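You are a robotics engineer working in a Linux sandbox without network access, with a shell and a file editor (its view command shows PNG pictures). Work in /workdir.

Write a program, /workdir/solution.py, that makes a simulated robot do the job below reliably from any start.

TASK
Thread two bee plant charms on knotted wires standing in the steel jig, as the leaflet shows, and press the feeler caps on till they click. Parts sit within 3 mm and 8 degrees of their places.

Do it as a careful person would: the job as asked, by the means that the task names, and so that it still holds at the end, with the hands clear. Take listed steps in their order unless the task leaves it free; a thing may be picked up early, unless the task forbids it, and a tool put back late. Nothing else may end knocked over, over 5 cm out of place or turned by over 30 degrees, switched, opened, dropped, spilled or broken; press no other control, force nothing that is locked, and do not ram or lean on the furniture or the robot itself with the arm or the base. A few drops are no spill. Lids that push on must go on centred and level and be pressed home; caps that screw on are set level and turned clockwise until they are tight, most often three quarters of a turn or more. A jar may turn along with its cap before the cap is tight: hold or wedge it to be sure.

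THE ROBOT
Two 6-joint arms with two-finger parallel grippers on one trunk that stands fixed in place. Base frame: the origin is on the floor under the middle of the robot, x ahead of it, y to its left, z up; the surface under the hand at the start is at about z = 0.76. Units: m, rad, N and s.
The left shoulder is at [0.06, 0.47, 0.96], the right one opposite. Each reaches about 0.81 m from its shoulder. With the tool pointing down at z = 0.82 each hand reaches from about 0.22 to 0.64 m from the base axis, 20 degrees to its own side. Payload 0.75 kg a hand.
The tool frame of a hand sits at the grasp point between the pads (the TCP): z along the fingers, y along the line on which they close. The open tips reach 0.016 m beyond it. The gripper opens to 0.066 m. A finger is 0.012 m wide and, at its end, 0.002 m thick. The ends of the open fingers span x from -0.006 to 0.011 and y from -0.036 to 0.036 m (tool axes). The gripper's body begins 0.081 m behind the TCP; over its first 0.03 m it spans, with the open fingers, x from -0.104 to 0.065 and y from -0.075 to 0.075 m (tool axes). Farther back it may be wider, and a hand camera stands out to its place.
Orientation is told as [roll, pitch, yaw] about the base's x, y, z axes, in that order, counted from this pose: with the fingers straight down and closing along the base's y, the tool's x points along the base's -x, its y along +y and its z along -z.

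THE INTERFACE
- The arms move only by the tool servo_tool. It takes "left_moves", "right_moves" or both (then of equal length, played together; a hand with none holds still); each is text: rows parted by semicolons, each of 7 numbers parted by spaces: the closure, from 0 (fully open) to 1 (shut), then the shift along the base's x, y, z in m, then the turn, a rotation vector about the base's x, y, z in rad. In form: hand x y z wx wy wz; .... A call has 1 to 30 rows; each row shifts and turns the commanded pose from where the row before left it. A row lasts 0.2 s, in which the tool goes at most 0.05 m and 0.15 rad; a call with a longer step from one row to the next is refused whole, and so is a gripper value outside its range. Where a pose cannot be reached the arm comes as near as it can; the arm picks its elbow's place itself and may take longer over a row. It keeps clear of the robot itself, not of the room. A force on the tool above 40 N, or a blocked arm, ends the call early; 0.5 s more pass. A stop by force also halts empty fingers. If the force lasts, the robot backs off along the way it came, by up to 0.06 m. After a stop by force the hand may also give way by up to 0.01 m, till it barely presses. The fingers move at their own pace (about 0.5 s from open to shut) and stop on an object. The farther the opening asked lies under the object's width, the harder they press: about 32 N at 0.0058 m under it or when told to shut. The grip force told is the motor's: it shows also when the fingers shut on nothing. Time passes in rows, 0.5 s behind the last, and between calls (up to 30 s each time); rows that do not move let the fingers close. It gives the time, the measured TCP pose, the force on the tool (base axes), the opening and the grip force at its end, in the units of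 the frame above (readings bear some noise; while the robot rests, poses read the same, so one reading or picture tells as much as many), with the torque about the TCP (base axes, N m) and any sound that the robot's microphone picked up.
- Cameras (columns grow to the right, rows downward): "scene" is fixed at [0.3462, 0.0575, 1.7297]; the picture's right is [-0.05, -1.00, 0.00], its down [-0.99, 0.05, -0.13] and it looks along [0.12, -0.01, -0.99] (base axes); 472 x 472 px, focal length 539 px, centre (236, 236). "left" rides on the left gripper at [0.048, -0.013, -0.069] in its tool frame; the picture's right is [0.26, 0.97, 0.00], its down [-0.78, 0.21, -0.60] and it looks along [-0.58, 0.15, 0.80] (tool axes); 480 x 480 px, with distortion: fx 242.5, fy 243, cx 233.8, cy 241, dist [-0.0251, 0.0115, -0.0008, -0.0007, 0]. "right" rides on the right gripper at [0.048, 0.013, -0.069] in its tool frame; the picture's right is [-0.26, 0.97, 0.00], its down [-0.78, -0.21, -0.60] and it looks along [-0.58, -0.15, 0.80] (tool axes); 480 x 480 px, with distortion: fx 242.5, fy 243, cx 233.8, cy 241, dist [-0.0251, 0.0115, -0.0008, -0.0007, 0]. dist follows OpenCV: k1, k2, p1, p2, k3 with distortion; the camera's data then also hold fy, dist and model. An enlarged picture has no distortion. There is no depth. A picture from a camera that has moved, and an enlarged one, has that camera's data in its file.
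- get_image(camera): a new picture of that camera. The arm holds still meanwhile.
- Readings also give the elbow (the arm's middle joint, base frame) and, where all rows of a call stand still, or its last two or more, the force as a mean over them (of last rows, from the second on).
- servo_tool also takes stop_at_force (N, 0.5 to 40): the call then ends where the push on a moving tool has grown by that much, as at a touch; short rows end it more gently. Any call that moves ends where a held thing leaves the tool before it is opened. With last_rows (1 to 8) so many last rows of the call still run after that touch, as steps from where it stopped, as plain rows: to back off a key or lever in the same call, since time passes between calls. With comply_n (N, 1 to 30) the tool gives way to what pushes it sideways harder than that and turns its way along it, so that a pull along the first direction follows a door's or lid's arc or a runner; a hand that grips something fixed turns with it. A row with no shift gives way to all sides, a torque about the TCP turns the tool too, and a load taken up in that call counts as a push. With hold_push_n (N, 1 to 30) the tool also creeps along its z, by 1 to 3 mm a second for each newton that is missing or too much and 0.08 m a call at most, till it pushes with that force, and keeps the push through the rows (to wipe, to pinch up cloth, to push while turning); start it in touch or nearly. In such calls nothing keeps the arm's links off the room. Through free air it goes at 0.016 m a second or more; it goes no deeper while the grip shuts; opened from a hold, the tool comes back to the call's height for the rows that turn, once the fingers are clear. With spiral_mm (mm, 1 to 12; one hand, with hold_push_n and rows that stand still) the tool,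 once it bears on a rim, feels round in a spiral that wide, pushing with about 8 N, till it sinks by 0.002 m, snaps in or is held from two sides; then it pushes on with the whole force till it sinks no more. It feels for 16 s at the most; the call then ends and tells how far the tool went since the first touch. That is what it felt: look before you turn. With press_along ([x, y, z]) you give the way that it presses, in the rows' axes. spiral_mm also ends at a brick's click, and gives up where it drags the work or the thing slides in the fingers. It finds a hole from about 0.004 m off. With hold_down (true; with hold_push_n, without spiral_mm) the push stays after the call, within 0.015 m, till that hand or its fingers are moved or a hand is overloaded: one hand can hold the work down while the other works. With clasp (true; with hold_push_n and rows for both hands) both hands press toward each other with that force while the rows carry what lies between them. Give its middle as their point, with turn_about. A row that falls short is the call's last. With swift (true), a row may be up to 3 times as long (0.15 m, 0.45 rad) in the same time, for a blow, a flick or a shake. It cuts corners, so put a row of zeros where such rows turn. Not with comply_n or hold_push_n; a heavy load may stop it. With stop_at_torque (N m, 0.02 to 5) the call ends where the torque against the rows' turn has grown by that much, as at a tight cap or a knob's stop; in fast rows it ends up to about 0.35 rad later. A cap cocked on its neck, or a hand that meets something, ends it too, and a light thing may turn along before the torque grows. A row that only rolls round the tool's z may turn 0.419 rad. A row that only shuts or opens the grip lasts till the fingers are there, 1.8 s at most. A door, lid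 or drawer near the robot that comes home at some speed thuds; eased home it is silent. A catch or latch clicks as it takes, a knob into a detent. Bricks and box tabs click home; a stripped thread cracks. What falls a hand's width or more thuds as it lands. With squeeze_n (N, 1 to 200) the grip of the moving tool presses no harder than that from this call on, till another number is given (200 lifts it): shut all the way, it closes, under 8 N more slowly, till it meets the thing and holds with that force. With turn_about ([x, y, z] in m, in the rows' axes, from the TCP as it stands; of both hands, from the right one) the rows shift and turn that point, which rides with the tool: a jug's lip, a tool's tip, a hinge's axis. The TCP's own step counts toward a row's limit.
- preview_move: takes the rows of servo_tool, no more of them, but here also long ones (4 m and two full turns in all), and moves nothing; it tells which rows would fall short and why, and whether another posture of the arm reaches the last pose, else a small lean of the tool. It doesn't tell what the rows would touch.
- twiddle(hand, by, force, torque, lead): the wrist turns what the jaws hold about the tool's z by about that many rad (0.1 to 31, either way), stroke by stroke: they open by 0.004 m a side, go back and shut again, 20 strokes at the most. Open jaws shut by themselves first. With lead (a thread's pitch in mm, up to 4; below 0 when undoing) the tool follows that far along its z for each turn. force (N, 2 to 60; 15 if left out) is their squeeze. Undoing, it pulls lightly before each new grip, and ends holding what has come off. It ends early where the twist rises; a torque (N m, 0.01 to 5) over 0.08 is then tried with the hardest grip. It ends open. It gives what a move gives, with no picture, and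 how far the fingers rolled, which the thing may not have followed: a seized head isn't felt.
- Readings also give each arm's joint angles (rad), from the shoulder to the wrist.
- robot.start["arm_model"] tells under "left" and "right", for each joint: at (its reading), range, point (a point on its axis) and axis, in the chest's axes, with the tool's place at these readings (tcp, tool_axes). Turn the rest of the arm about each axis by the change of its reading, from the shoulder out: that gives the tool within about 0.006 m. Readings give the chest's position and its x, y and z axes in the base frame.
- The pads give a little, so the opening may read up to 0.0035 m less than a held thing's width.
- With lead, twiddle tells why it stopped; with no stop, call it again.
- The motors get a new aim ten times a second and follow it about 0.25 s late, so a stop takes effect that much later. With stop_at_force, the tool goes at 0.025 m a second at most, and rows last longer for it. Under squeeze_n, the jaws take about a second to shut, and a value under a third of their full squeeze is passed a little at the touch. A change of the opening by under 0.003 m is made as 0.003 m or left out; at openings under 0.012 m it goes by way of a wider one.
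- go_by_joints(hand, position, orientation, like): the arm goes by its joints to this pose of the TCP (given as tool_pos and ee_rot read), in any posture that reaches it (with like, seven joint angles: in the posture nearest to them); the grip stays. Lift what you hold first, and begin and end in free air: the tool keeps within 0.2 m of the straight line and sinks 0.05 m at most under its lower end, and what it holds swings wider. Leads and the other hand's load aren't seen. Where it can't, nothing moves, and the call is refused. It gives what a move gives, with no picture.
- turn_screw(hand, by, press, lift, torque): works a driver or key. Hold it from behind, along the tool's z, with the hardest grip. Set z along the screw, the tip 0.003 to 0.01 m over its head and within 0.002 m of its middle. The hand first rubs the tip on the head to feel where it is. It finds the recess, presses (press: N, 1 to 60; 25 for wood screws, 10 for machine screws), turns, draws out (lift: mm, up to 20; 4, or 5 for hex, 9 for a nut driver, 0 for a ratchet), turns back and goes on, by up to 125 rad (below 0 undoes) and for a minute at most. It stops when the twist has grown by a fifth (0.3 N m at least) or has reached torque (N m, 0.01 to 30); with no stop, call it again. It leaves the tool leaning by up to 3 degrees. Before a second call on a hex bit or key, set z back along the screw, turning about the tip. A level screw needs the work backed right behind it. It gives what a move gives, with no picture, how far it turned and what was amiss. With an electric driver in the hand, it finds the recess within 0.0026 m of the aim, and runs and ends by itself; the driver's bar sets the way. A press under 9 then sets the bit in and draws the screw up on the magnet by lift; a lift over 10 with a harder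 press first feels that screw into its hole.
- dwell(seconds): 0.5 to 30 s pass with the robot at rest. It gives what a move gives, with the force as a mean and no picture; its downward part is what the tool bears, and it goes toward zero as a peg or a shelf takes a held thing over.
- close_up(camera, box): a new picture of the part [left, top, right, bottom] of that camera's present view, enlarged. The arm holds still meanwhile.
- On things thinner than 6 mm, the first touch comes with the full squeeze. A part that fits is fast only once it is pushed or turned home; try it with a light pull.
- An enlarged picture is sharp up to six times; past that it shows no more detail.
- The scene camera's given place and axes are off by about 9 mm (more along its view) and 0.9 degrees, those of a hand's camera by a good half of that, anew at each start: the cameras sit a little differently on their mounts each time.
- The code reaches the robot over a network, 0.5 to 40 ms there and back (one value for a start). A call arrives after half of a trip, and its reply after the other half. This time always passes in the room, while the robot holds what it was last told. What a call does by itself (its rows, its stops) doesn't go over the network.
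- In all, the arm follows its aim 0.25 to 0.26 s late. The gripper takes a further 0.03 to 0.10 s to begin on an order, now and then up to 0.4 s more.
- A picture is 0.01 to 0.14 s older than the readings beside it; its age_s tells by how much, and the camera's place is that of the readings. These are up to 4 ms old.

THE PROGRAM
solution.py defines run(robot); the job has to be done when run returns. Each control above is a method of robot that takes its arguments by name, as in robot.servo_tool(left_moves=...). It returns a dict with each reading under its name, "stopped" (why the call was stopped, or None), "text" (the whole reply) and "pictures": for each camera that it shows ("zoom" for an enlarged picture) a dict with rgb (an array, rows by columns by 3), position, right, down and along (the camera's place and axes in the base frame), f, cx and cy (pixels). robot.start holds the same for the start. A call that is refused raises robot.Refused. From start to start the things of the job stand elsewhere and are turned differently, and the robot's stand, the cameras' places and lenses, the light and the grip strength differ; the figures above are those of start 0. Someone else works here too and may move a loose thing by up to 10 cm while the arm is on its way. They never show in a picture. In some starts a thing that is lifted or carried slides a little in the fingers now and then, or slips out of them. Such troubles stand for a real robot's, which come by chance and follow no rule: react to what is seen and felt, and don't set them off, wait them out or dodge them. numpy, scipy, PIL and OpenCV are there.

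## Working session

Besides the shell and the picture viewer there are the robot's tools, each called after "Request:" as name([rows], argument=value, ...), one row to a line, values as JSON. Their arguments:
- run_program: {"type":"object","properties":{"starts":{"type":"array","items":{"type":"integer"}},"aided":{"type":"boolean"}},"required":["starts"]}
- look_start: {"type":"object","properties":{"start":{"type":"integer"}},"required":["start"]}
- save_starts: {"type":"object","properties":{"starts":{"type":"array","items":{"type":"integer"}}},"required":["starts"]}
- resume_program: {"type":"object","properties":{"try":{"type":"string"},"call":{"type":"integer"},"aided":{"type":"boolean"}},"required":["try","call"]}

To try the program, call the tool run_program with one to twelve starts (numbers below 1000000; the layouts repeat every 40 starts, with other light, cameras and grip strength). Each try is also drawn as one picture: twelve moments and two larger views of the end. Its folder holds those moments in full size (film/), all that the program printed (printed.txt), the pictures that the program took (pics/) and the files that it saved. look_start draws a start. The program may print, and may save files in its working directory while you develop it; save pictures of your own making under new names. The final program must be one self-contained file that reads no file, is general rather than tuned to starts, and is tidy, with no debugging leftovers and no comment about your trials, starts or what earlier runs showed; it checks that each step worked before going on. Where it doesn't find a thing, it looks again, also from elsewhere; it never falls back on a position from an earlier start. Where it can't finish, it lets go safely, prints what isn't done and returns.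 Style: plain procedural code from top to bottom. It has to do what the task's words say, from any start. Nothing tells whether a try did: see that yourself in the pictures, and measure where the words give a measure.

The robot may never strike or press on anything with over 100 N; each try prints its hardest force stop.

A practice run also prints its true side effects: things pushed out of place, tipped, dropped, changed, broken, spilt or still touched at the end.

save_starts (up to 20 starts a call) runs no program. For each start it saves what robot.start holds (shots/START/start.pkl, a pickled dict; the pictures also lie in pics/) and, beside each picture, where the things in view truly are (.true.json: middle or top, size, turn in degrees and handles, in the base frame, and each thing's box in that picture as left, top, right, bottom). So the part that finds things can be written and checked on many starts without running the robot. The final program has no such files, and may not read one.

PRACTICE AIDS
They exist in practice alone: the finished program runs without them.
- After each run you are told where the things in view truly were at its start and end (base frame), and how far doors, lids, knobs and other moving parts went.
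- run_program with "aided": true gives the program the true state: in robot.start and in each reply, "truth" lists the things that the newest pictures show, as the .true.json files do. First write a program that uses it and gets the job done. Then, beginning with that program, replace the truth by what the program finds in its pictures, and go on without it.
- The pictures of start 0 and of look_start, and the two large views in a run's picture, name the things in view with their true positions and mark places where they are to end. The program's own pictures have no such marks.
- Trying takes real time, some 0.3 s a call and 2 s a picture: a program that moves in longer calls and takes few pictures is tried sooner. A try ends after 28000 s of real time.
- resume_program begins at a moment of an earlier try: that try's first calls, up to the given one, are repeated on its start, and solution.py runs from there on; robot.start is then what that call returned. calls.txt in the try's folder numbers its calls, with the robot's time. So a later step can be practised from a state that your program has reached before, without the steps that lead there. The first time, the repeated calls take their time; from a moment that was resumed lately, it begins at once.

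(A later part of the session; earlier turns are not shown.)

Request:
run_program(starts=[41,44,45,47,49,51,53,56,58,67,69,71])

```text
start 41: the program ran to its end; ended at 5181 s after 2726 calls; force stops 0; side effects: none; picture: runs/032_start41/film.png
truly, at the start (base frame, m): knotted twin wire middle [0.548, 0.046, 0.832], turned -90.0 degrees; tail bead middle [0.445, 0.055, 0.78], turned -90.0 degrees; striped body bead middle [0.355, 0.088, 0.771], turned 71.0 degrees; collar bead middle [0.445, 0.105, 0.779], turned -90.0 degrees; eyelet with wings middle [0.4, 0.162, 0.769], turned 57.0 degrees; eyed head bead middle [0.351, -0.035, 0.766], turned 99.0 degrees; knotted twin wire middle [0.548, -0.146, 0.832], turned -90.0 degrees; tail bead middle [0.445, -0.155, 0.78], turned -90.0 degrees; striped body bead middle [0.516, 0.171, 0.771], turned 59.0 degrees; collar bead middle [0.445, -0.205, 0.779], turned -90.0 degrees; eyelet with wings middle [0.379, -0.152, 0.769], turned -9.0 degrees; eyed head bead middle [0.475, 0.118, 0.776], turned 64.0 degrees; feeler cap middle [0.394, -0.084, 0.764], turned -19.0 degrees; feeler cap middle [0.588, 0.085, 0.766], turned -169.0 degrees; threading jig middle [0.505, -0.05, 0.784], turned -90.0 degrees; pin board middle [0.495, -0.05, 0.777], turned -90.0 degrees
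truly, at the end (base frame, m): knotted twin wire middle [0.498, 0.001, 0.834], turned 163.0 degrees; tail bead middle [0.498, 0.001, 0.833], turned -88.0 degrees; striped body bead middle [0.503, -0.07, 0.848], turned 149.0 degrees; collar bead middle [0.497, 0.0, 0.863], turned -166.0 degrees; eyelet with wings middle [0.497, 0.0, 0.874], turned 87.0 degrees; eyed head bead middle [0.502, -0.071, 0.881], turned -88.0 degrees; knotted twin wire middle [0.503, -0.069, 0.834], turned -64.0 degrees; tail bead middle [0.502, -0.069, 0.832], turned 163.0 degrees; striped body bead middle [0.497, 0.001, 0.848], turned 71.0 degrees; collar bead middle [0.503, -0.07, 0.863], turned -74.0 degrees; eyelet with wings middle [0.503, -0.071, 0.874], turned 96.0 degrees; eyed head bead middle [0.497, 0.0, 0.881], turned -93.0 degrees; feeler cap middle [0.502, -0.071, 0.9], turned 93.0 degrees; feeler cap middle [0.497, 0.0, 0.9], turned 93.0 degrees; vise crank middle [0.278, 0.47, 0.792], turned to 900.0 degrees (shut 0.0, open 2690.0); wire bending jig middle [0.53, 0.49, 0.794], turned -80.0 degrees
truly, parts that move: tool drawer slides from 0 (shut) to 320 (open) mm: 0 at the start, 0 to 0 on the way, 0 at the end; pliers handle turns from 0 (shut) to 23 (open) degrees: 22.6 at the start, 22.6 to 22.6 on the way, 22.6 at the end; vise jaw slides from 0 (shut) to 30 (open) mm: 10 at the start, 10 to 10 on the way, 10 at the end; vise crank turns from 0 (shut) to 2690 (open) degrees: 900 at the start, 900 to 900 on the way, 900 at the end
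Both charms are threaded and their caps have clicked on.

start 44: the program ran to its end; ended at 4136 s after 2154 calls; force stops 0; side effects: none; picture: runs/032_start44/film.png
truly, at the start (base frame, m): knotted twin wire middle [0.548, 0.146, 0.832], turned -90.0 degrees; tail bead middle [0.445, 0.155, 0.78], turned -90.0 degrees; striped body bead middle [0.42, 0.272, 0.767], turned -5.0 degrees; collar bead middle [0.445, 0.205, 0.779], turned -90.0 degrees; eyelet with wings middle [0.396, 0.047, 0.764], turned 74.0 degrees; eyed head bead middle [0.364, -0.005, 0.766], turned 176.0 degrees; knotted twin wire middle [0.548, -0.046, 0.832], turned -90.0 degrees; tail bead middle [0.445, -0.055, 0.78], turned -90.0 degrees; striped body bead middle [0.503, -0.205, 0.771], turned 179.0 degrees; collar bead middle [0.445, -0.105, 0.779], turned -90.0 degrees; eyelet with wings middle [0.431, -0.176, 0.769], turned -138.0 degrees; eyed head bead middle [0.598, 0.081, 0.766], turned 22.0 degrees; feeler cap middle [0.416, -0.021, 0.774], turned -75.0 degrees; feeler cap middle [0.359, 0.154, 0.764], turned 147.0 degrees; threading jig middle [0.505, 0.05, 0.784], turned -90.0 degrees; pin board middle [0.495, 0.05, 0.777], turned -90.0 degrees
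truly, at the end (base frame, m): knotted twin wire middle [0.503, 0.015, 0.834], turned 163.0 degrees; tail bead middle [0.505, 0.086, 0.833], turned -73.0 degrees; striped body bead middle [0.505, 0.087, 0.848], turned -66.0 degrees; collar bead middle [0.506, 0.087, 0.863], turned -80.0 degrees; eyelet with wings middle [0.503, 0.014, 0.874], turned -89.0 degrees; eyed head bead middle [0.503, 0.014, 0.881], turned -91.0 degrees; knotted twin wire middle [0.505, 0.086, 0.834], turned -68.0 degrees; tail bead middle [0.503, 0.015, 0.833], turned -100.0 degrees; striped body bead middle [0.503, 0.014, 0.848], turned -178.0 degrees; collar bead middle [0.503, 0.014, 0.863], turned -72.0 degrees; eyelet with wings middle [0.505, 0.087, 0.874], turned -91.0 degrees; eyed head bead middle [0.505, 0.087, 0.881], turned -91.0 degrees; feeler cap middle [0.503, 0.014, 0.9], turned 92.0 degrees; feeler cap middle [0.506, 0.088, 0.9], turned 87.0 degrees; vise jaw middle [0.329, 0.57, 0.824], slid to 0.01 (shut 0.0, open 0.03); vise crank middle [0.278, 0.57, 0.792], turned to 900.0 degrees (shut 0.0, open 2690.0)
truly, parts that move: vise jaw slides from 0 (shut) to 30 (open) mm: 10 at the start, 10 to 10 on the way, 10 at the end; vise crank turns from 0 (shut) to 2690 (open) degrees: 900 at the start, 900 to 900 on the way, 900 at the end; tool drawer slides from 0 (shut) to 320 (open) mm: 0 at the start, 0 to 0 on the way, 0 at the end; pliers handle turns from 0 (shut) to 23 (open) degrees: 22.6 at the start, 22.6 to 22.6 on the way, 22.6 at the end
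Both charms are threaded and their caps have clicked on.

start 45: the program ran to its end; ended at 3827 s after 2078 calls; force stops 0; side effects: none; picture: runs/032_start45/film.png
truly, at the start (base frame, m): knotted twin wire middle [0.548, 0.046, 0.832], turned -90.0 degrees; tail bead middle [0.445, 0.055, 0.78], turned -90.0 degrees; striped body bead middle [0.475, -0.173, 0.781], turned -168.0 degrees; collar bead middle [0.445, 0.105, 0.779], turned -90.0 degrees; eyelet with wings middle [0.563, -0.022, 0.779], turned -70.0 degrees; eyed head bead middle [0.403, 0.186, 0.766], turned 58.0 degrees; knotted twin wire middle [0.548, -0.146, 0.832], turned -90.0 degrees; tail bead middle [0.445, -0.155, 0.78], turned -90.0 degrees; striped body bead middle [0.571, 0.074, 0.781], turned 80.0 degrees; collar bead middle [0.445, -0.205, 0.779], turned -90.0 degrees; eyelet with wings middle [0.439, -0.266, 0.769], turned -171.0 degrees; eyed head bead middle [0.521, -0.214, 0.776], turned 139.0 degrees; feeler cap middle [0.526, 0.162, 0.764], turned -134.0 degrees; feeler cap middle [0.346, -0.025, 0.764], turned -171.0 degrees; threading jig middle [0.505, -0.05, 0.784], turned -90.0 degrees; pin board middle [0.495, -0.05, 0.777], turned -90.0 degrees
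truly, at the end (base frame, m): knotted twin wire middle [0.488, -0.027, 0.834], turned -163.0 degrees; tail bead middle [0.487, -0.027, 0.833], turned -80.0 degrees; striped body bead middle [0.483, -0.098, 0.848], turned -159.0 degrees; collar bead middle [0.487, -0.028, 0.863], turned -166.0 degrees; eyelet with wings middle [0.487, -0.028, 0.874], turned -95.0 degrees; eyed head bead middle [0.487, -0.028, 0.881], turned -92.0 degrees; knotted twin wire middle [0.483, -0.097, 0.834], turned -71.0 degrees; tail bead middle [0.482, -0.098, 0.833], turned -69.0 degrees; striped body bead middle [0.487, -0.027, 0.848], turned 79.0 degrees; collar bead middle [0.483, -0.098, 0.863], turned 150.0 degrees; eyelet with wings middle [0.484, -0.098, 0.874], turned -92.0 degrees; eyed head bead middle [0.484, -0.098, 0.881], turned -91.0 degrees; feeler cap middle [0.488, -0.028, 0.9], turned 84.0 degrees; feeler cap middle [0.484, -0.099, 0.9], turned 87.0 degrees; vise jaw middle [0.329, 0.47, 0.824], slid to 0.01 (shut 0.0, open 0.03); vise crank middle [0.278, 0.47, 0.792], turned to 900.0 degrees (shut 0.0, open 2690.0)
truly, parts that move: vise jaw slides from 0 (shut) to 30 (open) mm: 10 at the start, 10 to 10 on the way, 10 at the end; vise crank turns from 0 (shut) to 2690 (open) degrees: 900 at the start, 900 to 900 on the way, 900 at the end; tool drawer slides from 0 (shut) to 320 (open) mm: 0 at the start, 0 to 0 on the way, 0 at the end
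Both charms are threaded and their caps have clicked on.

start 47: the program ran to its end; ended at 3934 s after 2178 calls; force stops 0; side effects: none; picture: runs/032_start47/film.png
truly, at the start (base frame, m): knotted twin wire middle [0.548, 0.146, 0.832], turned -90.0 degrees; tail bead middle [0.445, 0.155, 0.78], turned -90.0 degrees; striped body bead middle [0.384, 0.166, 0.771], turned 18.0 degrees; collar bead middle [0.445, 0.205, 0.779], turned -90.0 degrees; eyelet with wings middle [0.367, 0.256, 0.769], turned 53.0 degrees; eyed head bead middle [0.358, 0.022, 0.766], turned 98.0 degrees; knotted twin wire middle [0.548, -0.046, 0.832], turned -90.0 degrees; tail bead middle [0.445, -0.055, 0.78], turned -90.0 degrees; striped body bead middle [0.56, 0.082, 0.781], turned 64.0 degrees; collar bead middle [0.445, -0.105, 0.779], turned -90.0 degrees; eyelet with wings middle [0.591, -0.109, 0.766], turned -49.0 degrees; eyed head bead middle [0.39, 0.102, 0.766], turned -56.0 degrees; feeler cap middle [0.404, -0.036, 0.767], turned 38.0 degrees; feeler cap middle [0.358, 0.063, 0.764], turned 147.0 degrees; threading jig middle [0.505, 0.05, 0.784], turned -90.0 degrees; pin board middle [0.495, 0.05, 0.777], turned -90.0 degrees
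truly, at the end (base frame, m): knotted twin wire middle [0.524, 0.08, 0.834], turned -117.0 degrees; tail bead middle [0.524, 0.08, 0.832], turned -139.0 degrees; striped body bead middle [0.523, 0.08, 0.848], turned 18.0 degrees; collar bead middle [0.523, 0.08, 0.863], turned -95.0 degrees; eyelet with wings middle [0.523, 0.08, 0.874], turned -95.0 degrees; eyed head bead middle [0.523, 0.081, 0.881], turned -96.0 degrees; knotted twin wire middle [0.52, 0.008, 0.834], turned -139.0 degrees; tail bead middle [0.52, 0.008, 0.832], turned -155.0 degrees; striped body bead middle [0.52, 0.008, 0.848], turned 70.0 degrees; collar bead middle [0.519, 0.008, 0.863], turned -167.0 degrees; eyelet with wings middle [0.519, 0.007, 0.874], turned -94.0 degrees; eyed head bead middle [0.519, 0.007, 0.881], turned -94.0 degrees; feeler cap middle [0.519, 0.007, 0.9], turned 91.0 degrees; feeler cap middle [0.523, 0.081, 0.9], turned 85.0 degrees; vise jaw middle [0.329, 0.57, 0.824], slid to 0.01 (shut 0.0, open 0.03); vise crank middle [0.278, 0.57, 0.792], turned to 900.0 degrees (shut 0.0, open 2690.0)
truly, parts that move: vise jaw slides from 0 (shut) to 30 (open) mm: 10 at the start, 10 to 10 on the way, 10 at the end; vise crank turns from 0 (shut) to 2690 (open) degrees: 900 at the start, 900 to 900 on the way, 900 at the end; pliers handle turns from 0 (shut) to 34 (open) degrees: 0 at the start, 0 to 0 on the way, 0 at the end; tool drawer slides from 0 (shut) to 320 (open) mm: 0 at the start, 0 to 0 on the way, 0 at the end
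Both charms are threaded and their caps have clicked on.

start 49: the program ran to its end; ended at 3469 s after 1911 calls; force stops 0; side effects: none; picture: runs/032_start49/film.png
truly, at the start (base frame, m): knotted twin wire middle [0.548, 0.146, 0.832], turned -90.0 degrees; tail bead middle [0.445, 0.155, 0.78], turned -90.0 degrees; striped body bead middle [0.356, 0.057, 0.771], turned 178.0 degrees; collar bead middle [0.445, 0.205, 0.779], turned -90.0 degrees; eyelet with wings middle [0.495, 0.242, 0.774], turned -98.0 degrees; eyed head bead middle [0.563, 0.036, 0.776], turned 29.0 degrees; knotted twin wire middle [0.548, -0.046, 0.832], turned -90.0 degrees; tail bead middle [0.445, -0.055, 0.78], turned -90.0 degrees; striped body bead middle [0.564, -0.162, 0.771], turned 100.0 degrees; collar bead middle [0.445, -0.105, 0.779], turned -90.0 degrees; eyelet with wings middle [0.561, 0.219, 0.774], turned -40.0 degrees; eyed head bead middle [0.462, -0.196, 0.766], turned -151.0 degrees; feeler cap middle [0.365, -0.076, 0.764], turned -59.0 degrees; feeler cap middle [0.59, -0.104, 0.767], turned -5.0 degrees; threading jig middle [0.505, 0.05, 0.784], turned -90.0 degrees; pin board middle [0.495, 0.05, 0.777], turned -90.0 degrees
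truly, at the end (base frame, m): knotted twin wire middle [0.48, 0.101, 0.834], turned -85.0 degrees; tail bead middle [0.48, 0.101, 0.832], turned -69.0 degrees; striped body bead middle [0.481, 0.102, 0.848], turned -178.0 degrees; collar bead middle [0.481, 0.102, 0.863], turned -114.0 degrees; eyelet with wings middle [0.481, 0.102, 0.874], turned 94.0 degrees; eyed head bead middle [0.481, 0.102, 0.881], turned -84.0 degrees; knotted twin wire middle [0.485, 0.03, 0.834], turned -71.0 degrees; tail bead middle [0.485, 0.03, 0.833], turned -82.0 degrees; striped body bead middle [0.485, 0.029, 0.848], turned 101.0 degrees; collar bead middle [0.485, 0.029, 0.863], turned -72.0 degrees; eyelet with wings middle [0.485, 0.029, 0.874], turned -84.0 degrees; eyed head bead middle [0.485, 0.029, 0.881], turned -85.0 degrees; feeler cap middle [0.486, 0.029, 0.9], turned 97.0 degrees; feeler cap middle [0.481, 0.102, 0.9], turned 94.0 degrees; vise jaw middle [0.329, 0.57, 0.824], slid to 0.01 (shut 0.0, open 0.03); vise crank middle [0.278, 0.57, 0.792], turned to 900.0 degrees (shut 0.0, open 2690.0)
truly, parts that move: vise jaw slides from 0 (shut) to 30 (open) mm: 10 at the start, 10 to 10 on the way, 10 at the end; vise crank turns from 0 (shut) to 2690 (open) degrees: 900 at the start, 900 to 900 on the way, 900 at the end; pliers handle turns from 0 (shut) to 34 (open) degrees: 0 at the start, 0 to 0 on the way, 0 at the end; tool drawer slides from 0 (shut) to 320 (open) mm: 0 at the start, 0 to 0 on the way, 0 at the end
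Both charms are threaded and their caps have clicked on.

start 51: the program ran to its end; ended at 3833 s after 2186 calls; force stops 0; side effects: none; picture: runs/032_start51/film.png
truly, at the start (base frame, m): knotted twin wire middle [0.548, 0.146, 0.832], turned -90.0 degrees; tail bead middle [0.445, 0.155, 0.78], turned -90.0 degrees; striped body bead middle [0.534, 0.24, 0.781], turned 106.0 degrees; collar bead middle [0.445, 0.205, 0.779], turned -90.0 degrees; eyelet with wings middle [0.419, 0.141, 0.779], turned -95.0 degrees; eyed head bead middle [0.62, -0.159, 0.766], turned -131.0 degrees; knotted twin wire middle [0.548, -0.046, 0.832], turned -90.0 degrees; tail bead middle [0.445, -0.055, 0.78], turned -90.0 degrees; striped body bead middle [0.591, 0.186, 0.767], turned -97.0 degrees; collar bead middle [0.445, -0.105, 0.779], turned -90.0 degrees; eyelet with wings middle [0.571, 0.027, 0.778], turned -109.0 degrees; eyed head bead middle [0.52, -0.178, 0.766], turned -84.0 degrees; feeler cap middle [0.405, -0.015, 0.767], turned 47.0 degrees; feeler cap middle [0.418, -0.188, 0.764], turned -108.0 degrees; threading jig middle [0.505, 0.05, 0.784], turned -90.0 degrees; pin board middle [0.495, 0.05, 0.777], turned -90.0 degrees
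truly, at the end (base frame, m): knotted twin wire middle [0.534, 0.072, 0.834], turned -120.0 degrees; tail bead middle [0.535, 0.072, 0.832], turned -93.0 degrees; striped body bead middle [0.529, 0.003, 0.848], turned 125.0 degrees; collar bead middle [0.535, 0.072, 0.863], turned -97.0 degrees; eyelet with wings middle [0.529, 0.003, 0.874], turned -91.0 degrees; eyed head bead middle [0.53, 0.003, 0.881], turned -92.0 degrees; knotted twin wire middle [0.528, 0.003, 0.834], turned -28.0 degrees; tail bead middle [0.529, 0.003, 0.832], turned 171.0 degrees; striped body bead middle [0.535, 0.072, 0.848], turned -10.0 degrees; collar bead middle [0.529, 0.003, 0.863], turned -37.0 degrees; eyelet with wings middle [0.535, 0.071, 0.874], turned 83.0 degrees; eyed head bead middle [0.535, 0.071, 0.881], turned -97.0 degrees; feeler cap middle [0.535, 0.071, 0.9], turned 83.0 degrees; feeler cap middle [0.53, 0.002, 0.9], turned 88.0 degrees; vise jaw middle [0.329, 0.57, 0.824], slid to 0.01 (shut 0.0, open 0.03); wire bending jig middle [0.53, 0.59, 0.794], turned -80.0 degrees
truly, parts that move: vise jaw slides from 0 (shut) to 30 (open) mm: 10 at the start, 10 to 10 on the way, 10 at the end; pliers handle turns from 0 (shut) to 34 (open) degrees: 0 at the start, 0 to 0 on the way, 0 at the end
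Not done: a feeler cap stands 3.3 mm aside

start 53: the program ran to its end; ended at 3321 s after 1790 calls; force stops 0; side effects: none; picture: runs/032_start53/film.png
truly, at the start (base frame, m): knotted twin wire middle [0.548, 0.046, 0.832], turned -90.0 degrees; tail bead middle [0.445, 0.055, 0.78], turned -90.0 degrees; striped body bead middle [0.455, 0.207, 0.771], turned 88.0 degrees; collar bead middle [0.445, 0.105, 0.779], turned -90.0 degrees; eyelet with wings middle [0.403, 0.008, 0.774], turned -167.0 degrees; eyed head bead middle [0.379, -0.141, 0.766], turned 171.0 degrees; knotted twin wire middle [0.548, -0.146, 0.832], turned -90.0 degrees; tail bead middle [0.445, -0.155, 0.78], turned -90.0 degrees; striped body bead middle [0.557, -0.263, 0.767], turned 28.0 degrees; collar bead middle [0.445, -0.205, 0.779], turned -90.0 degrees; eyelet with wings middle [0.349, -0.052, 0.769], turned -74.0 degrees; eyed head bead middle [0.564, -0.048, 0.776], turned 115.0 degrees; feeler cap middle [0.381, 0.184, 0.764], turned 159.0 degrees; feeler cap middle [0.563, -0.113, 0.774], turned 3.0 degrees; threading jig middle [0.505, -0.05, 0.784], turned -90.0 degrees; pin board middle [0.495, -0.05, 0.777], turned -90.0 degrees
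truly, at the end (base frame, m): knotted twin wire middle [0.504, -0.016, 0.834], turned 147.0 degrees; tail bead middle [0.505, -0.016, 0.833], turned 146.0 degrees; striped body bead middle [0.504, -0.017, 0.848], turned 101.0 degrees; collar bead middle [0.504, -0.017, 0.863], turned -91.0 degrees; eyelet with wings middle [0.504, -0.017, 0.874], turned 87.0 degrees; eyed head bead middle [0.504, -0.017, 0.881], turned -92.0 degrees; knotted twin wire middle [0.505, -0.086, 0.834], turned -93.0 degrees; tail bead middle [0.505, -0.086, 0.832], turned -93.0 degrees; striped body bead middle [0.506, -0.087, 0.848], turned -19.0 degrees; collar bead middle [0.506, -0.087, 0.863], turned 143.0 degrees; eyelet with wings middle [0.506, -0.088, 0.874], turned -91.0 degrees; eyed head bead middle [0.506, -0.087, 0.881], turned -96.0 degrees; feeler cap middle [0.504, -0.017, 0.9], turned 90.0 degrees; feeler cap middle [0.506, -0.088, 0.9], turned 90.0 degrees; vise jaw middle [0.329, 0.47, 0.824], slid to 0.01 (shut 0.0, open 0.03); vise crank middle [0.278, 0.47, 0.792], turned to 900.0 degrees (shut 0.0, open 2690.0)
truly, parts that move: vise jaw slides from 0 (shut) to 30 (open) mm: 10 at the start, 10 to 10 on the way, 10 at the end; pliers handle turns from 0 (shut) to 34 (open) degrees: 0 at the start, 0 to 0 on the way, 0 at the end; tool drawer slides from 0 (shut) to 320 (open) mm: 0 at the start, 0 to 0 on the way, 0 at the end; pliers handle turns from 0 (shut) to 23 (open) degrees: 22.6 at the start, 22.6 to 22.6 on the way, 22.6 at the end; vise crank turns from 0 (shut) to 2690 (open) degrees: 900 at the start, 900 to 900 on the way, 900 at the end
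Both charms are threaded and their caps have clicked on.

start 56: the program ran to its end; ended at 4132 s after 2221 calls; force stops 0; side effects: none; picture: runs/032_start56/film.png
truly, at the start (base frame, m): knotted twin wire middle [0.548, 0.046, 0.832], turned -90.0 degrees; tail bead middle [0.445, 0.055, 0.78], turned -90.0 degrees; striped body bead middle [0.384, 0.142, 0.771], turned 160.0 degrees; collar bead middle [0.445, 0.105, 0.779], turned -90.0 degrees; eyelet with wings middle [0.369, -0.091, 0.769], turned -109.0 degrees; eyed head bead middle [0.349, -0.214, 0.766], turned 147.0 degrees; knotted twin wire middle [0.548, -0.146, 0.832], turned -90.0 degrees; tail bead middle [0.445, -0.155, 0.78], turned -90.0 degrees; striped body bead middle [0.383, 0.1, 0.771], turned -10.0 degrees; collar bead middle [0.445, -0.205, 0.779], turned -90.0 degrees; eyelet with wings middle [0.591, -0.088, 0.765], turned -77.0 degrees; eyed head bead middle [0.45, -0.04, 0.776], turned 124.0 degrees; feeler cap middle [0.574, 0.169, 0.764], turned -45.0 degrees; feeler cap middle [0.381, 0.055, 0.764], turned -158.0 degrees; threading jig middle [0.505, -0.05, 0.784], turned -90.0 degrees; pin board middle [0.495, -0.05, 0.777], turned -90.0 degrees
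truly, at the end (base frame, m): knotted twin wire middle [0.487, -0.023, 0.834], turned 155.0 degrees; tail bead middle [0.487, -0.023, 0.833], turned -68.0 degrees; striped body bead middle [0.482, -0.092, 0.848], turned 115.0 degrees; collar bead middle [0.488, -0.023, 0.863], turned -94.0 degrees; eyelet with wings middle [0.483, -0.092, 0.874], turned -94.0 degrees; eyed head bead middle [0.488, -0.022, 0.881], turned -93.0 degrees; knotted twin wire middle [0.483, -0.093, 0.834], turned -71.0 degrees; tail bead middle [0.483, -0.092, 0.833], turned -72.0 degrees; striped body bead middle [0.487, -0.023, 0.848], turned -23.0 degrees; collar bead middle [0.482, -0.092, 0.863], turned -92.0 degrees; eyelet with wings middle [0.488, -0.023, 0.874], turned -93.0 degrees; eyed head bead middle [0.483, -0.092, 0.881], turned -94.0 degrees; feeler cap middle [0.488, -0.022, 0.9], turned 86.0 degrees; feeler cap middle [0.483, -0.091, 0.9], turned 88.0 degrees; vise jaw middle [0.329, 0.47, 0.824], slid to 0.01 (shut 0.0, open 0.03); vise crank middle [0.278, 0.47, 0.792], turned to 900.0 degrees (shut 0.0, open 2690.0)
truly, parts that move: vise jaw slides from 0 (shut) to 30 (open) mm: 10 at the start, 10 to 10 on the way, 10 at the end; vise crank turns from 0 (shut) to 2690 (open) degrees: 900 at the start, 900 to 900 on the way, 900 at the end; tool drawer slides from 0 (shut) to 320 (open) mm: 0 at the start, 0 to 0 on the way, 0 at the end
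Both charms are threaded and their caps have clicked on.

start 58: the program ran to its end; ended at 3847 s after 2171 calls; force stops 0; side effects: none; picture: runs/032_start58/film.png
truly, at the start (base frame, m): knotted twin wire middle [0.548, 0.046, 0.832], turned -90.0 degrees; tail bead middle [0.445, 0.055, 0.78], turned -90.0 degrees; striped body bead middle [0.579, -0.178, 0.78], turned -162.0 degrees; collar bead middle [0.445, 0.105, 0.779], turned -90.0 degrees; eyelet with wings middle [0.354, -0.074, 0.769], turned -120.0 degrees; eyed head bead middle [0.433, -0.026, 0.776], turned 12.0 degrees; knotted twin wire middle [0.548, -0.146, 0.832], turned -90.0 degrees; tail bead middle [0.445, -0.155, 0.78], turned -90.0 degrees; striped body bead middle [0.604, -0.237, 0.767], turned 95.0 degrees; collar bead middle [0.445, -0.205, 0.779], turned -90.0 degrees; eyelet with wings middle [0.478, -0.286, 0.769], turned 158.0 degrees; eyed head bead middle [0.371, -0.248, 0.766], turned -62.0 degrees; feeler cap middle [0.481, 0.089, 0.774], turned -151.0 degrees; feeler cap middle [0.586, 0.075, 0.767], turned -52.0 degrees; threading jig middle [0.505, -0.05, 0.784], turned -90.0 degrees; vise jaw middle [0.329, 0.47, 0.824], slid to 0.01 (shut 0.0, open 0.03)
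truly, at the end (base frame, m): knotted twin wire middle [0.488, -0.027, 0.834], turned -162.0 degrees; tail bead middle [0.488, -0.027, 0.832], turned -73.0 degrees; striped body bead middle [0.489, -0.027, 0.848], turned -158.0 degrees; collar bead middle [0.489, -0.027, 0.863], turned -56.0 degrees; eyelet with wings middle [0.481, -0.094, 0.874], turned -93.0 degrees; eyed head bead middle [0.49, -0.027, 0.881], turned -99.0 degrees; knotted twin wire middle [0.481, -0.095, 0.834], turned -83.0 degrees; tail bead middle [0.481, -0.095, 0.832], turned -102.0 degrees; striped body bead middle [0.481, -0.095, 0.848], turned -172.0 degrees; collar bead middle [0.481, -0.094, 0.863], turned -23.0 degrees; eyelet with wings middle [0.49, -0.027, 0.874], turned -95.0 degrees; eyed head bead middle [0.481, -0.094, 0.881], turned -94.0 degrees; feeler cap middle [0.49, -0.027, 0.9], turned 85.0 degrees; feeler cap middle [0.481, -0.093, 0.9], turned 86.0 degrees; vise jaw middle [0.329, 0.47, 0.824], slid to 0.01 (shut 0.0, open 0.03); vise crank middle [0.278, 0.47, 0.792], turned to 900.0 degrees (shut 0.0, open 2690.0)
truly, parts that move: vise jaw slides from 0 (shut) to 30 (open) mm: 10 at the start, 10 to 10 on the way, 10 at the end; vise crank turns from 0 (shut) to 2690 (open) degrees: 900 at the start, 900 to 900 on the way, 900 at the end; pliers handle turns from 0 (shut) to 34 (open) degrees: 0 at the start, 0 to 0 on the way, 0 at the end; pliers handle turns from 0 (shut) to 34 (open) degrees: 0 at the start, 0 to 0 on the way, 0 at the end; pliers handle turns from 0 (shut) to 23 (open) degrees: 22.6 at the start, 22.6 to 22.6 on the way, 22.6 at the end; tool drawer slides from 0 (shut) to 320 (open) mm: 0 at the start, 0 to 0 on the way, 0 at the end
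Both charms are threaded and their caps have clicked on.

start 67: the program ran to its end; ended at 5156 s after 2566 calls; force stops 0; side effects: none; picture: runs/032_start67/film.png
truly, at the start (base frame, m): knotted twin wire middle [0.548, 0.046, 0.832], turned -90.0 degrees; tail bead middle [0.445, 0.055, 0.78], turned -90.0 degrees; striped body bead middle [0.492, 0.164, 0.771], turned 149.0 degrees; collar bead middle [0.445, 0.105, 0.779], turned -90.0 degrees; eyelet with wings middle [0.381, -0.076, 0.769], turned 100.0 degrees; eyed head bead middle [0.375, 0.141, 0.766], turned 162.0 degrees; knotted twin wire middle [0.548, -0.146, 0.832], turned -90.0 degrees; tail bead middle [0.445, -0.155, 0.78], turned -90.0 degrees; striped body bead middle [0.452, -0.041, 0.781], turned -96.0 degrees; collar bead middle [0.445, -0.205, 0.779], turned -90.0 degrees; eyelet with wings middle [0.589, -0.074, 0.767], turned 48.0 degrees; eyed head bead middle [0.576, 0.048, 0.776], turned 20.0 degrees; feeler cap middle [0.558, 0.21, 0.764], turned 169.0 degrees; feeler cap middle [0.452, -0.306, 0.764], turned 62.0 degrees; threading jig middle [0.505, -0.05, 0.784], turned -90.0 degrees; pin board middle [0.495, -0.05, 0.777], turned -90.0 degrees
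truly, at the end (base frame, m): knotted twin wire middle [0.481, -0.098, 0.834], turned 168.0 degrees; tail bead middle [0.487, -0.027, 0.833], turned -67.0 degrees; striped body bead middle [0.482, -0.099, 0.848], turned 122.0 degrees; collar bead middle [0.488, -0.027, 0.863], turned 141.0 degrees; eyelet with wings middle [0.488, -0.027, 0.874], turned -96.0 degrees; eyed head bead middle [0.488, -0.027, 0.881], turned -95.0 degrees; knotted twin wire middle [0.487, -0.027, 0.834], turned -93.0 degrees; tail bead middle [0.481, -0.098, 0.833], turned -95.0 degrees; striped body bead middle [0.488, -0.027, 0.848], turned -99.0 degrees; collar bead middle [0.482, -0.099, 0.863], turned -87.0 degrees; eyelet with wings middle [0.482, -0.099, 0.874], turned 85.0 degrees; eyed head bead middle [0.482, -0.1, 0.881], turned -97.0 degrees; feeler cap middle [0.488, -0.026, 0.9], turned 86.0 degrees; feeler cap middle [0.482, -0.1, 0.9], turned 86.0 degrees; vise jaw middle [0.329, 0.47, 0.824], slid to 0.01 (shut 0.0, open 0.03); vise crank middle [0.278, 0.47, 0.792], turned to 900.0 degrees (shut 0.0, open 2690.0)
truly, parts that move: vise jaw slides from 0 (shut) to 30 (open) mm: 10 at the start, 10 to 10 on the way, 10 at the end; vise crank turns from 0 (shut) to 2690 (open) degrees: 900 at the start, 900 to 900 on the way, 900 at the end; tool drawer slides from 0 (shut) to 320 (open) mm: 0 at the start, 0 to 0 on the way, 0 at the end
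Both charms are threaded and their caps have clicked on.

start 69: the program ran to its end; ended at 3979 s after 2286 calls; force stops 0; side effects: none; picture: runs/032_start69/film.png
truly, at the start (base frame, m): knotted twin wire middle [0.548, 0.046, 0.832], turned -90.0 degrees; tail bead middle [0.445, 0.055, 0.78], turned -90.0 degrees; striped body bead middle [0.548, -0.171, 0.781], turned 8.0 degrees; collar bead middle [0.445, 0.105, 0.779], turned -90.0 degrees; eyelet with wings middle [0.382, 0.005, 0.764], turned -135.0 degrees; eyed head bead middle [0.378, 0.111, 0.766], turned -155.0 degrees; knotted twin wire middle [0.548, -0.146, 0.832], turned -90.0 degrees; tail bead middle [0.445, -0.155, 0.78], turned -90.0 degrees; striped body bead middle [0.383, -0.204, 0.771], turned 55.0 degrees; collar bead middle [0.445, -0.205, 0.779], turned -90.0 degrees; eyelet with wings middle [0.558, -0.294, 0.769], turned 146.0 degrees; eyed head bead middle [0.434, -0.075, 0.776], turned -114.0 degrees; feeler cap middle [0.491, -0.157, 0.774], turned -143.0 degrees; feeler cap middle [0.44, -0.255, 0.767], turned 135.0 degrees; threading jig middle [0.505, -0.05, 0.784], turned -90.0 degrees; pin board middle [0.495, -0.05, 0.777], turned -90.0 degrees
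truly, at the end (base frame, m): knotted twin wire middle [0.507, -0.01, 0.834], turned -176.0 degrees; tail bead middle [0.508, -0.01, 0.833], turned -139.0 degrees; striped body bead middle [0.508, -0.01, 0.848], turned -62.0 degrees; collar bead middle [0.508, -0.01, 0.863], turned -84.0 degrees; eyelet with wings middle [0.508, -0.009, 0.874], turned 87.0 degrees; eyed head bead middle [0.508, -0.009, 0.881], turned -90.0 degrees; knotted twin wire middle [0.505, -0.08, 0.834], turned -81.0 degrees; tail bead middle [0.505, -0.08, 0.833], turned -171.0 degrees; striped body bead middle [0.505, -0.08, 0.848], turned 54.0 degrees; collar bead middle [0.505, -0.081, 0.863], turned -88.0 degrees; eyelet with wings middle [0.505, -0.081, 0.874], turned -88.0 degrees; eyed head bead middle [0.504, -0.081, 0.881], turned -88.0 degrees; feeler cap middle [0.504, -0.081, 0.9], turned 91.0 degrees; feeler cap middle [0.509, -0.01, 0.9], turned -91.0 degrees; vise jaw middle [0.329, 0.47, 0.824], slid to 0.01 (shut 0.0, open 0.03); vise crank middle [0.278, 0.47, 0.792], turned to 900.0 degrees (shut 0.0, open 2690.0)
truly, parts that move: vise jaw slides from 0 (shut) to 30 (open) mm: 10 at the start, 10 to 10 on the way, 10 at the end; vise crank turns from 0 (shut) to 2690 (open) degrees: 900 at the start, 900 to 900 on the way, 900 at the end; pliers handle turns from 0 (shut) to 34 (open) degrees: 0 at the start, 0 to 0 on the way, 0 at the end
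Both charms are threaded and their caps have clicked on.

start 71: the program ran to its end; ended at 3670 s after 1925 calls; force stops 0; side effects: none; picture: runs/032_start71/film.png
truly, at the start (base frame, m): knotted twin wire middle [0.548, 0.046, 0.832], turned -90.0 degrees; tail bead middle [0.445, 0.055, 0.78], turned -90.0 degrees; striped body bead middle [0.38, 0.02, 0.771], turned 111.0 degrees; collar bead middle [0.445, 0.105, 0.779], turned -90.0 degrees; eyelet with wings middle [0.368, 0.097, 0.769], turned 78.0 degrees; eyed head bead middle [0.589, 0.07, 0.766], turned 73.0 degrees; knotted twin wire middle [0.548, -0.146, 0.832], turned -90.0 degrees; tail bead middle [0.445, -0.155, 0.78], turned -90.0 degrees; striped body bead middle [0.405, -0.271, 0.771], turned 153.0 degrees; collar bead middle [0.445, -0.205, 0.779], turned -90.0 degrees; eyelet with wings middle [0.397, -0.214, 0.769], turned 84.0 degrees; eyed head bead middle [0.589, -0.285, 0.766], turned 59.0 degrees; feeler cap middle [0.567, 0.126, 0.774], turned -120.0 degrees; feeler cap middle [0.585, -0.208, 0.767], turned -46.0 degrees; threading jig middle [0.505, -0.05, 0.784], turned -90.0 degrees; pin board middle [0.495, -0.05, 0.777], turned -90.0 degrees
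truly, at the end (base frame, m): knotted twin wire middle [0.486, -0.031, 0.834], turned 175.0 degrees; tail bead middle [0.486, -0.031, 0.833], turned -69.0 degrees; striped body bead middle [0.486, -0.032, 0.848], turned 104.0 degrees; collar bead middle [0.487, -0.032, 0.863], turned 146.0 degrees; eyelet with wings middle [0.487, -0.032, 0.874], turned 82.0 degrees; eyed head bead middle [0.487, -0.032, 0.881], turned 84.0 degrees; knotted twin wire middle [0.481, -0.1, 0.834], turned -92.0 degrees; tail bead middle [0.481, -0.099, 0.833], turned 150.0 degrees; striped body bead middle [0.482, -0.1, 0.848], turned 169.0 degrees; collar bead middle [0.482, -0.1, 0.863], turned -89.0 degrees; eyelet with wings middle [0.483, -0.1, 0.874], turned -95.0 degrees; eyed head bead middle [0.483, -0.1, 0.881], turned -95.0 degrees; feeler cap middle [0.487, -0.033, 0.9], turned -97.0 degrees; feeler cap middle [0.483, -0.1, 0.9], turned 85.0 degrees; vise jaw middle [0.329, 0.47, 0.824], slid to 0.01 (shut 0.0, open 0.03); vise crank middle [0.278, 0.47, 0.792], turned to 900.0 degrees (shut 0.0, open 2690.0)
truly, parts that move: vise crank turns from 0 (shut) to 2690 (open) degrees: 900 at the start, 900 to 900 on the way, 900 at the end; vise jaw slides from 0 (shut) to 30 (open) mm: 10 at the start, 10 to 10 on the way, 10 at the end; pliers handle turns from 0 (shut) to 34 (open) degrees: 0 at the start, 0 to 0 on the way, 0 at the end; tool drawer slides from 0 (shut) to 320 (open) mm: 0 at the start, 0 to 0 on the way, 0 at the end
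Both charms are threaded and their caps have clicked on.
```

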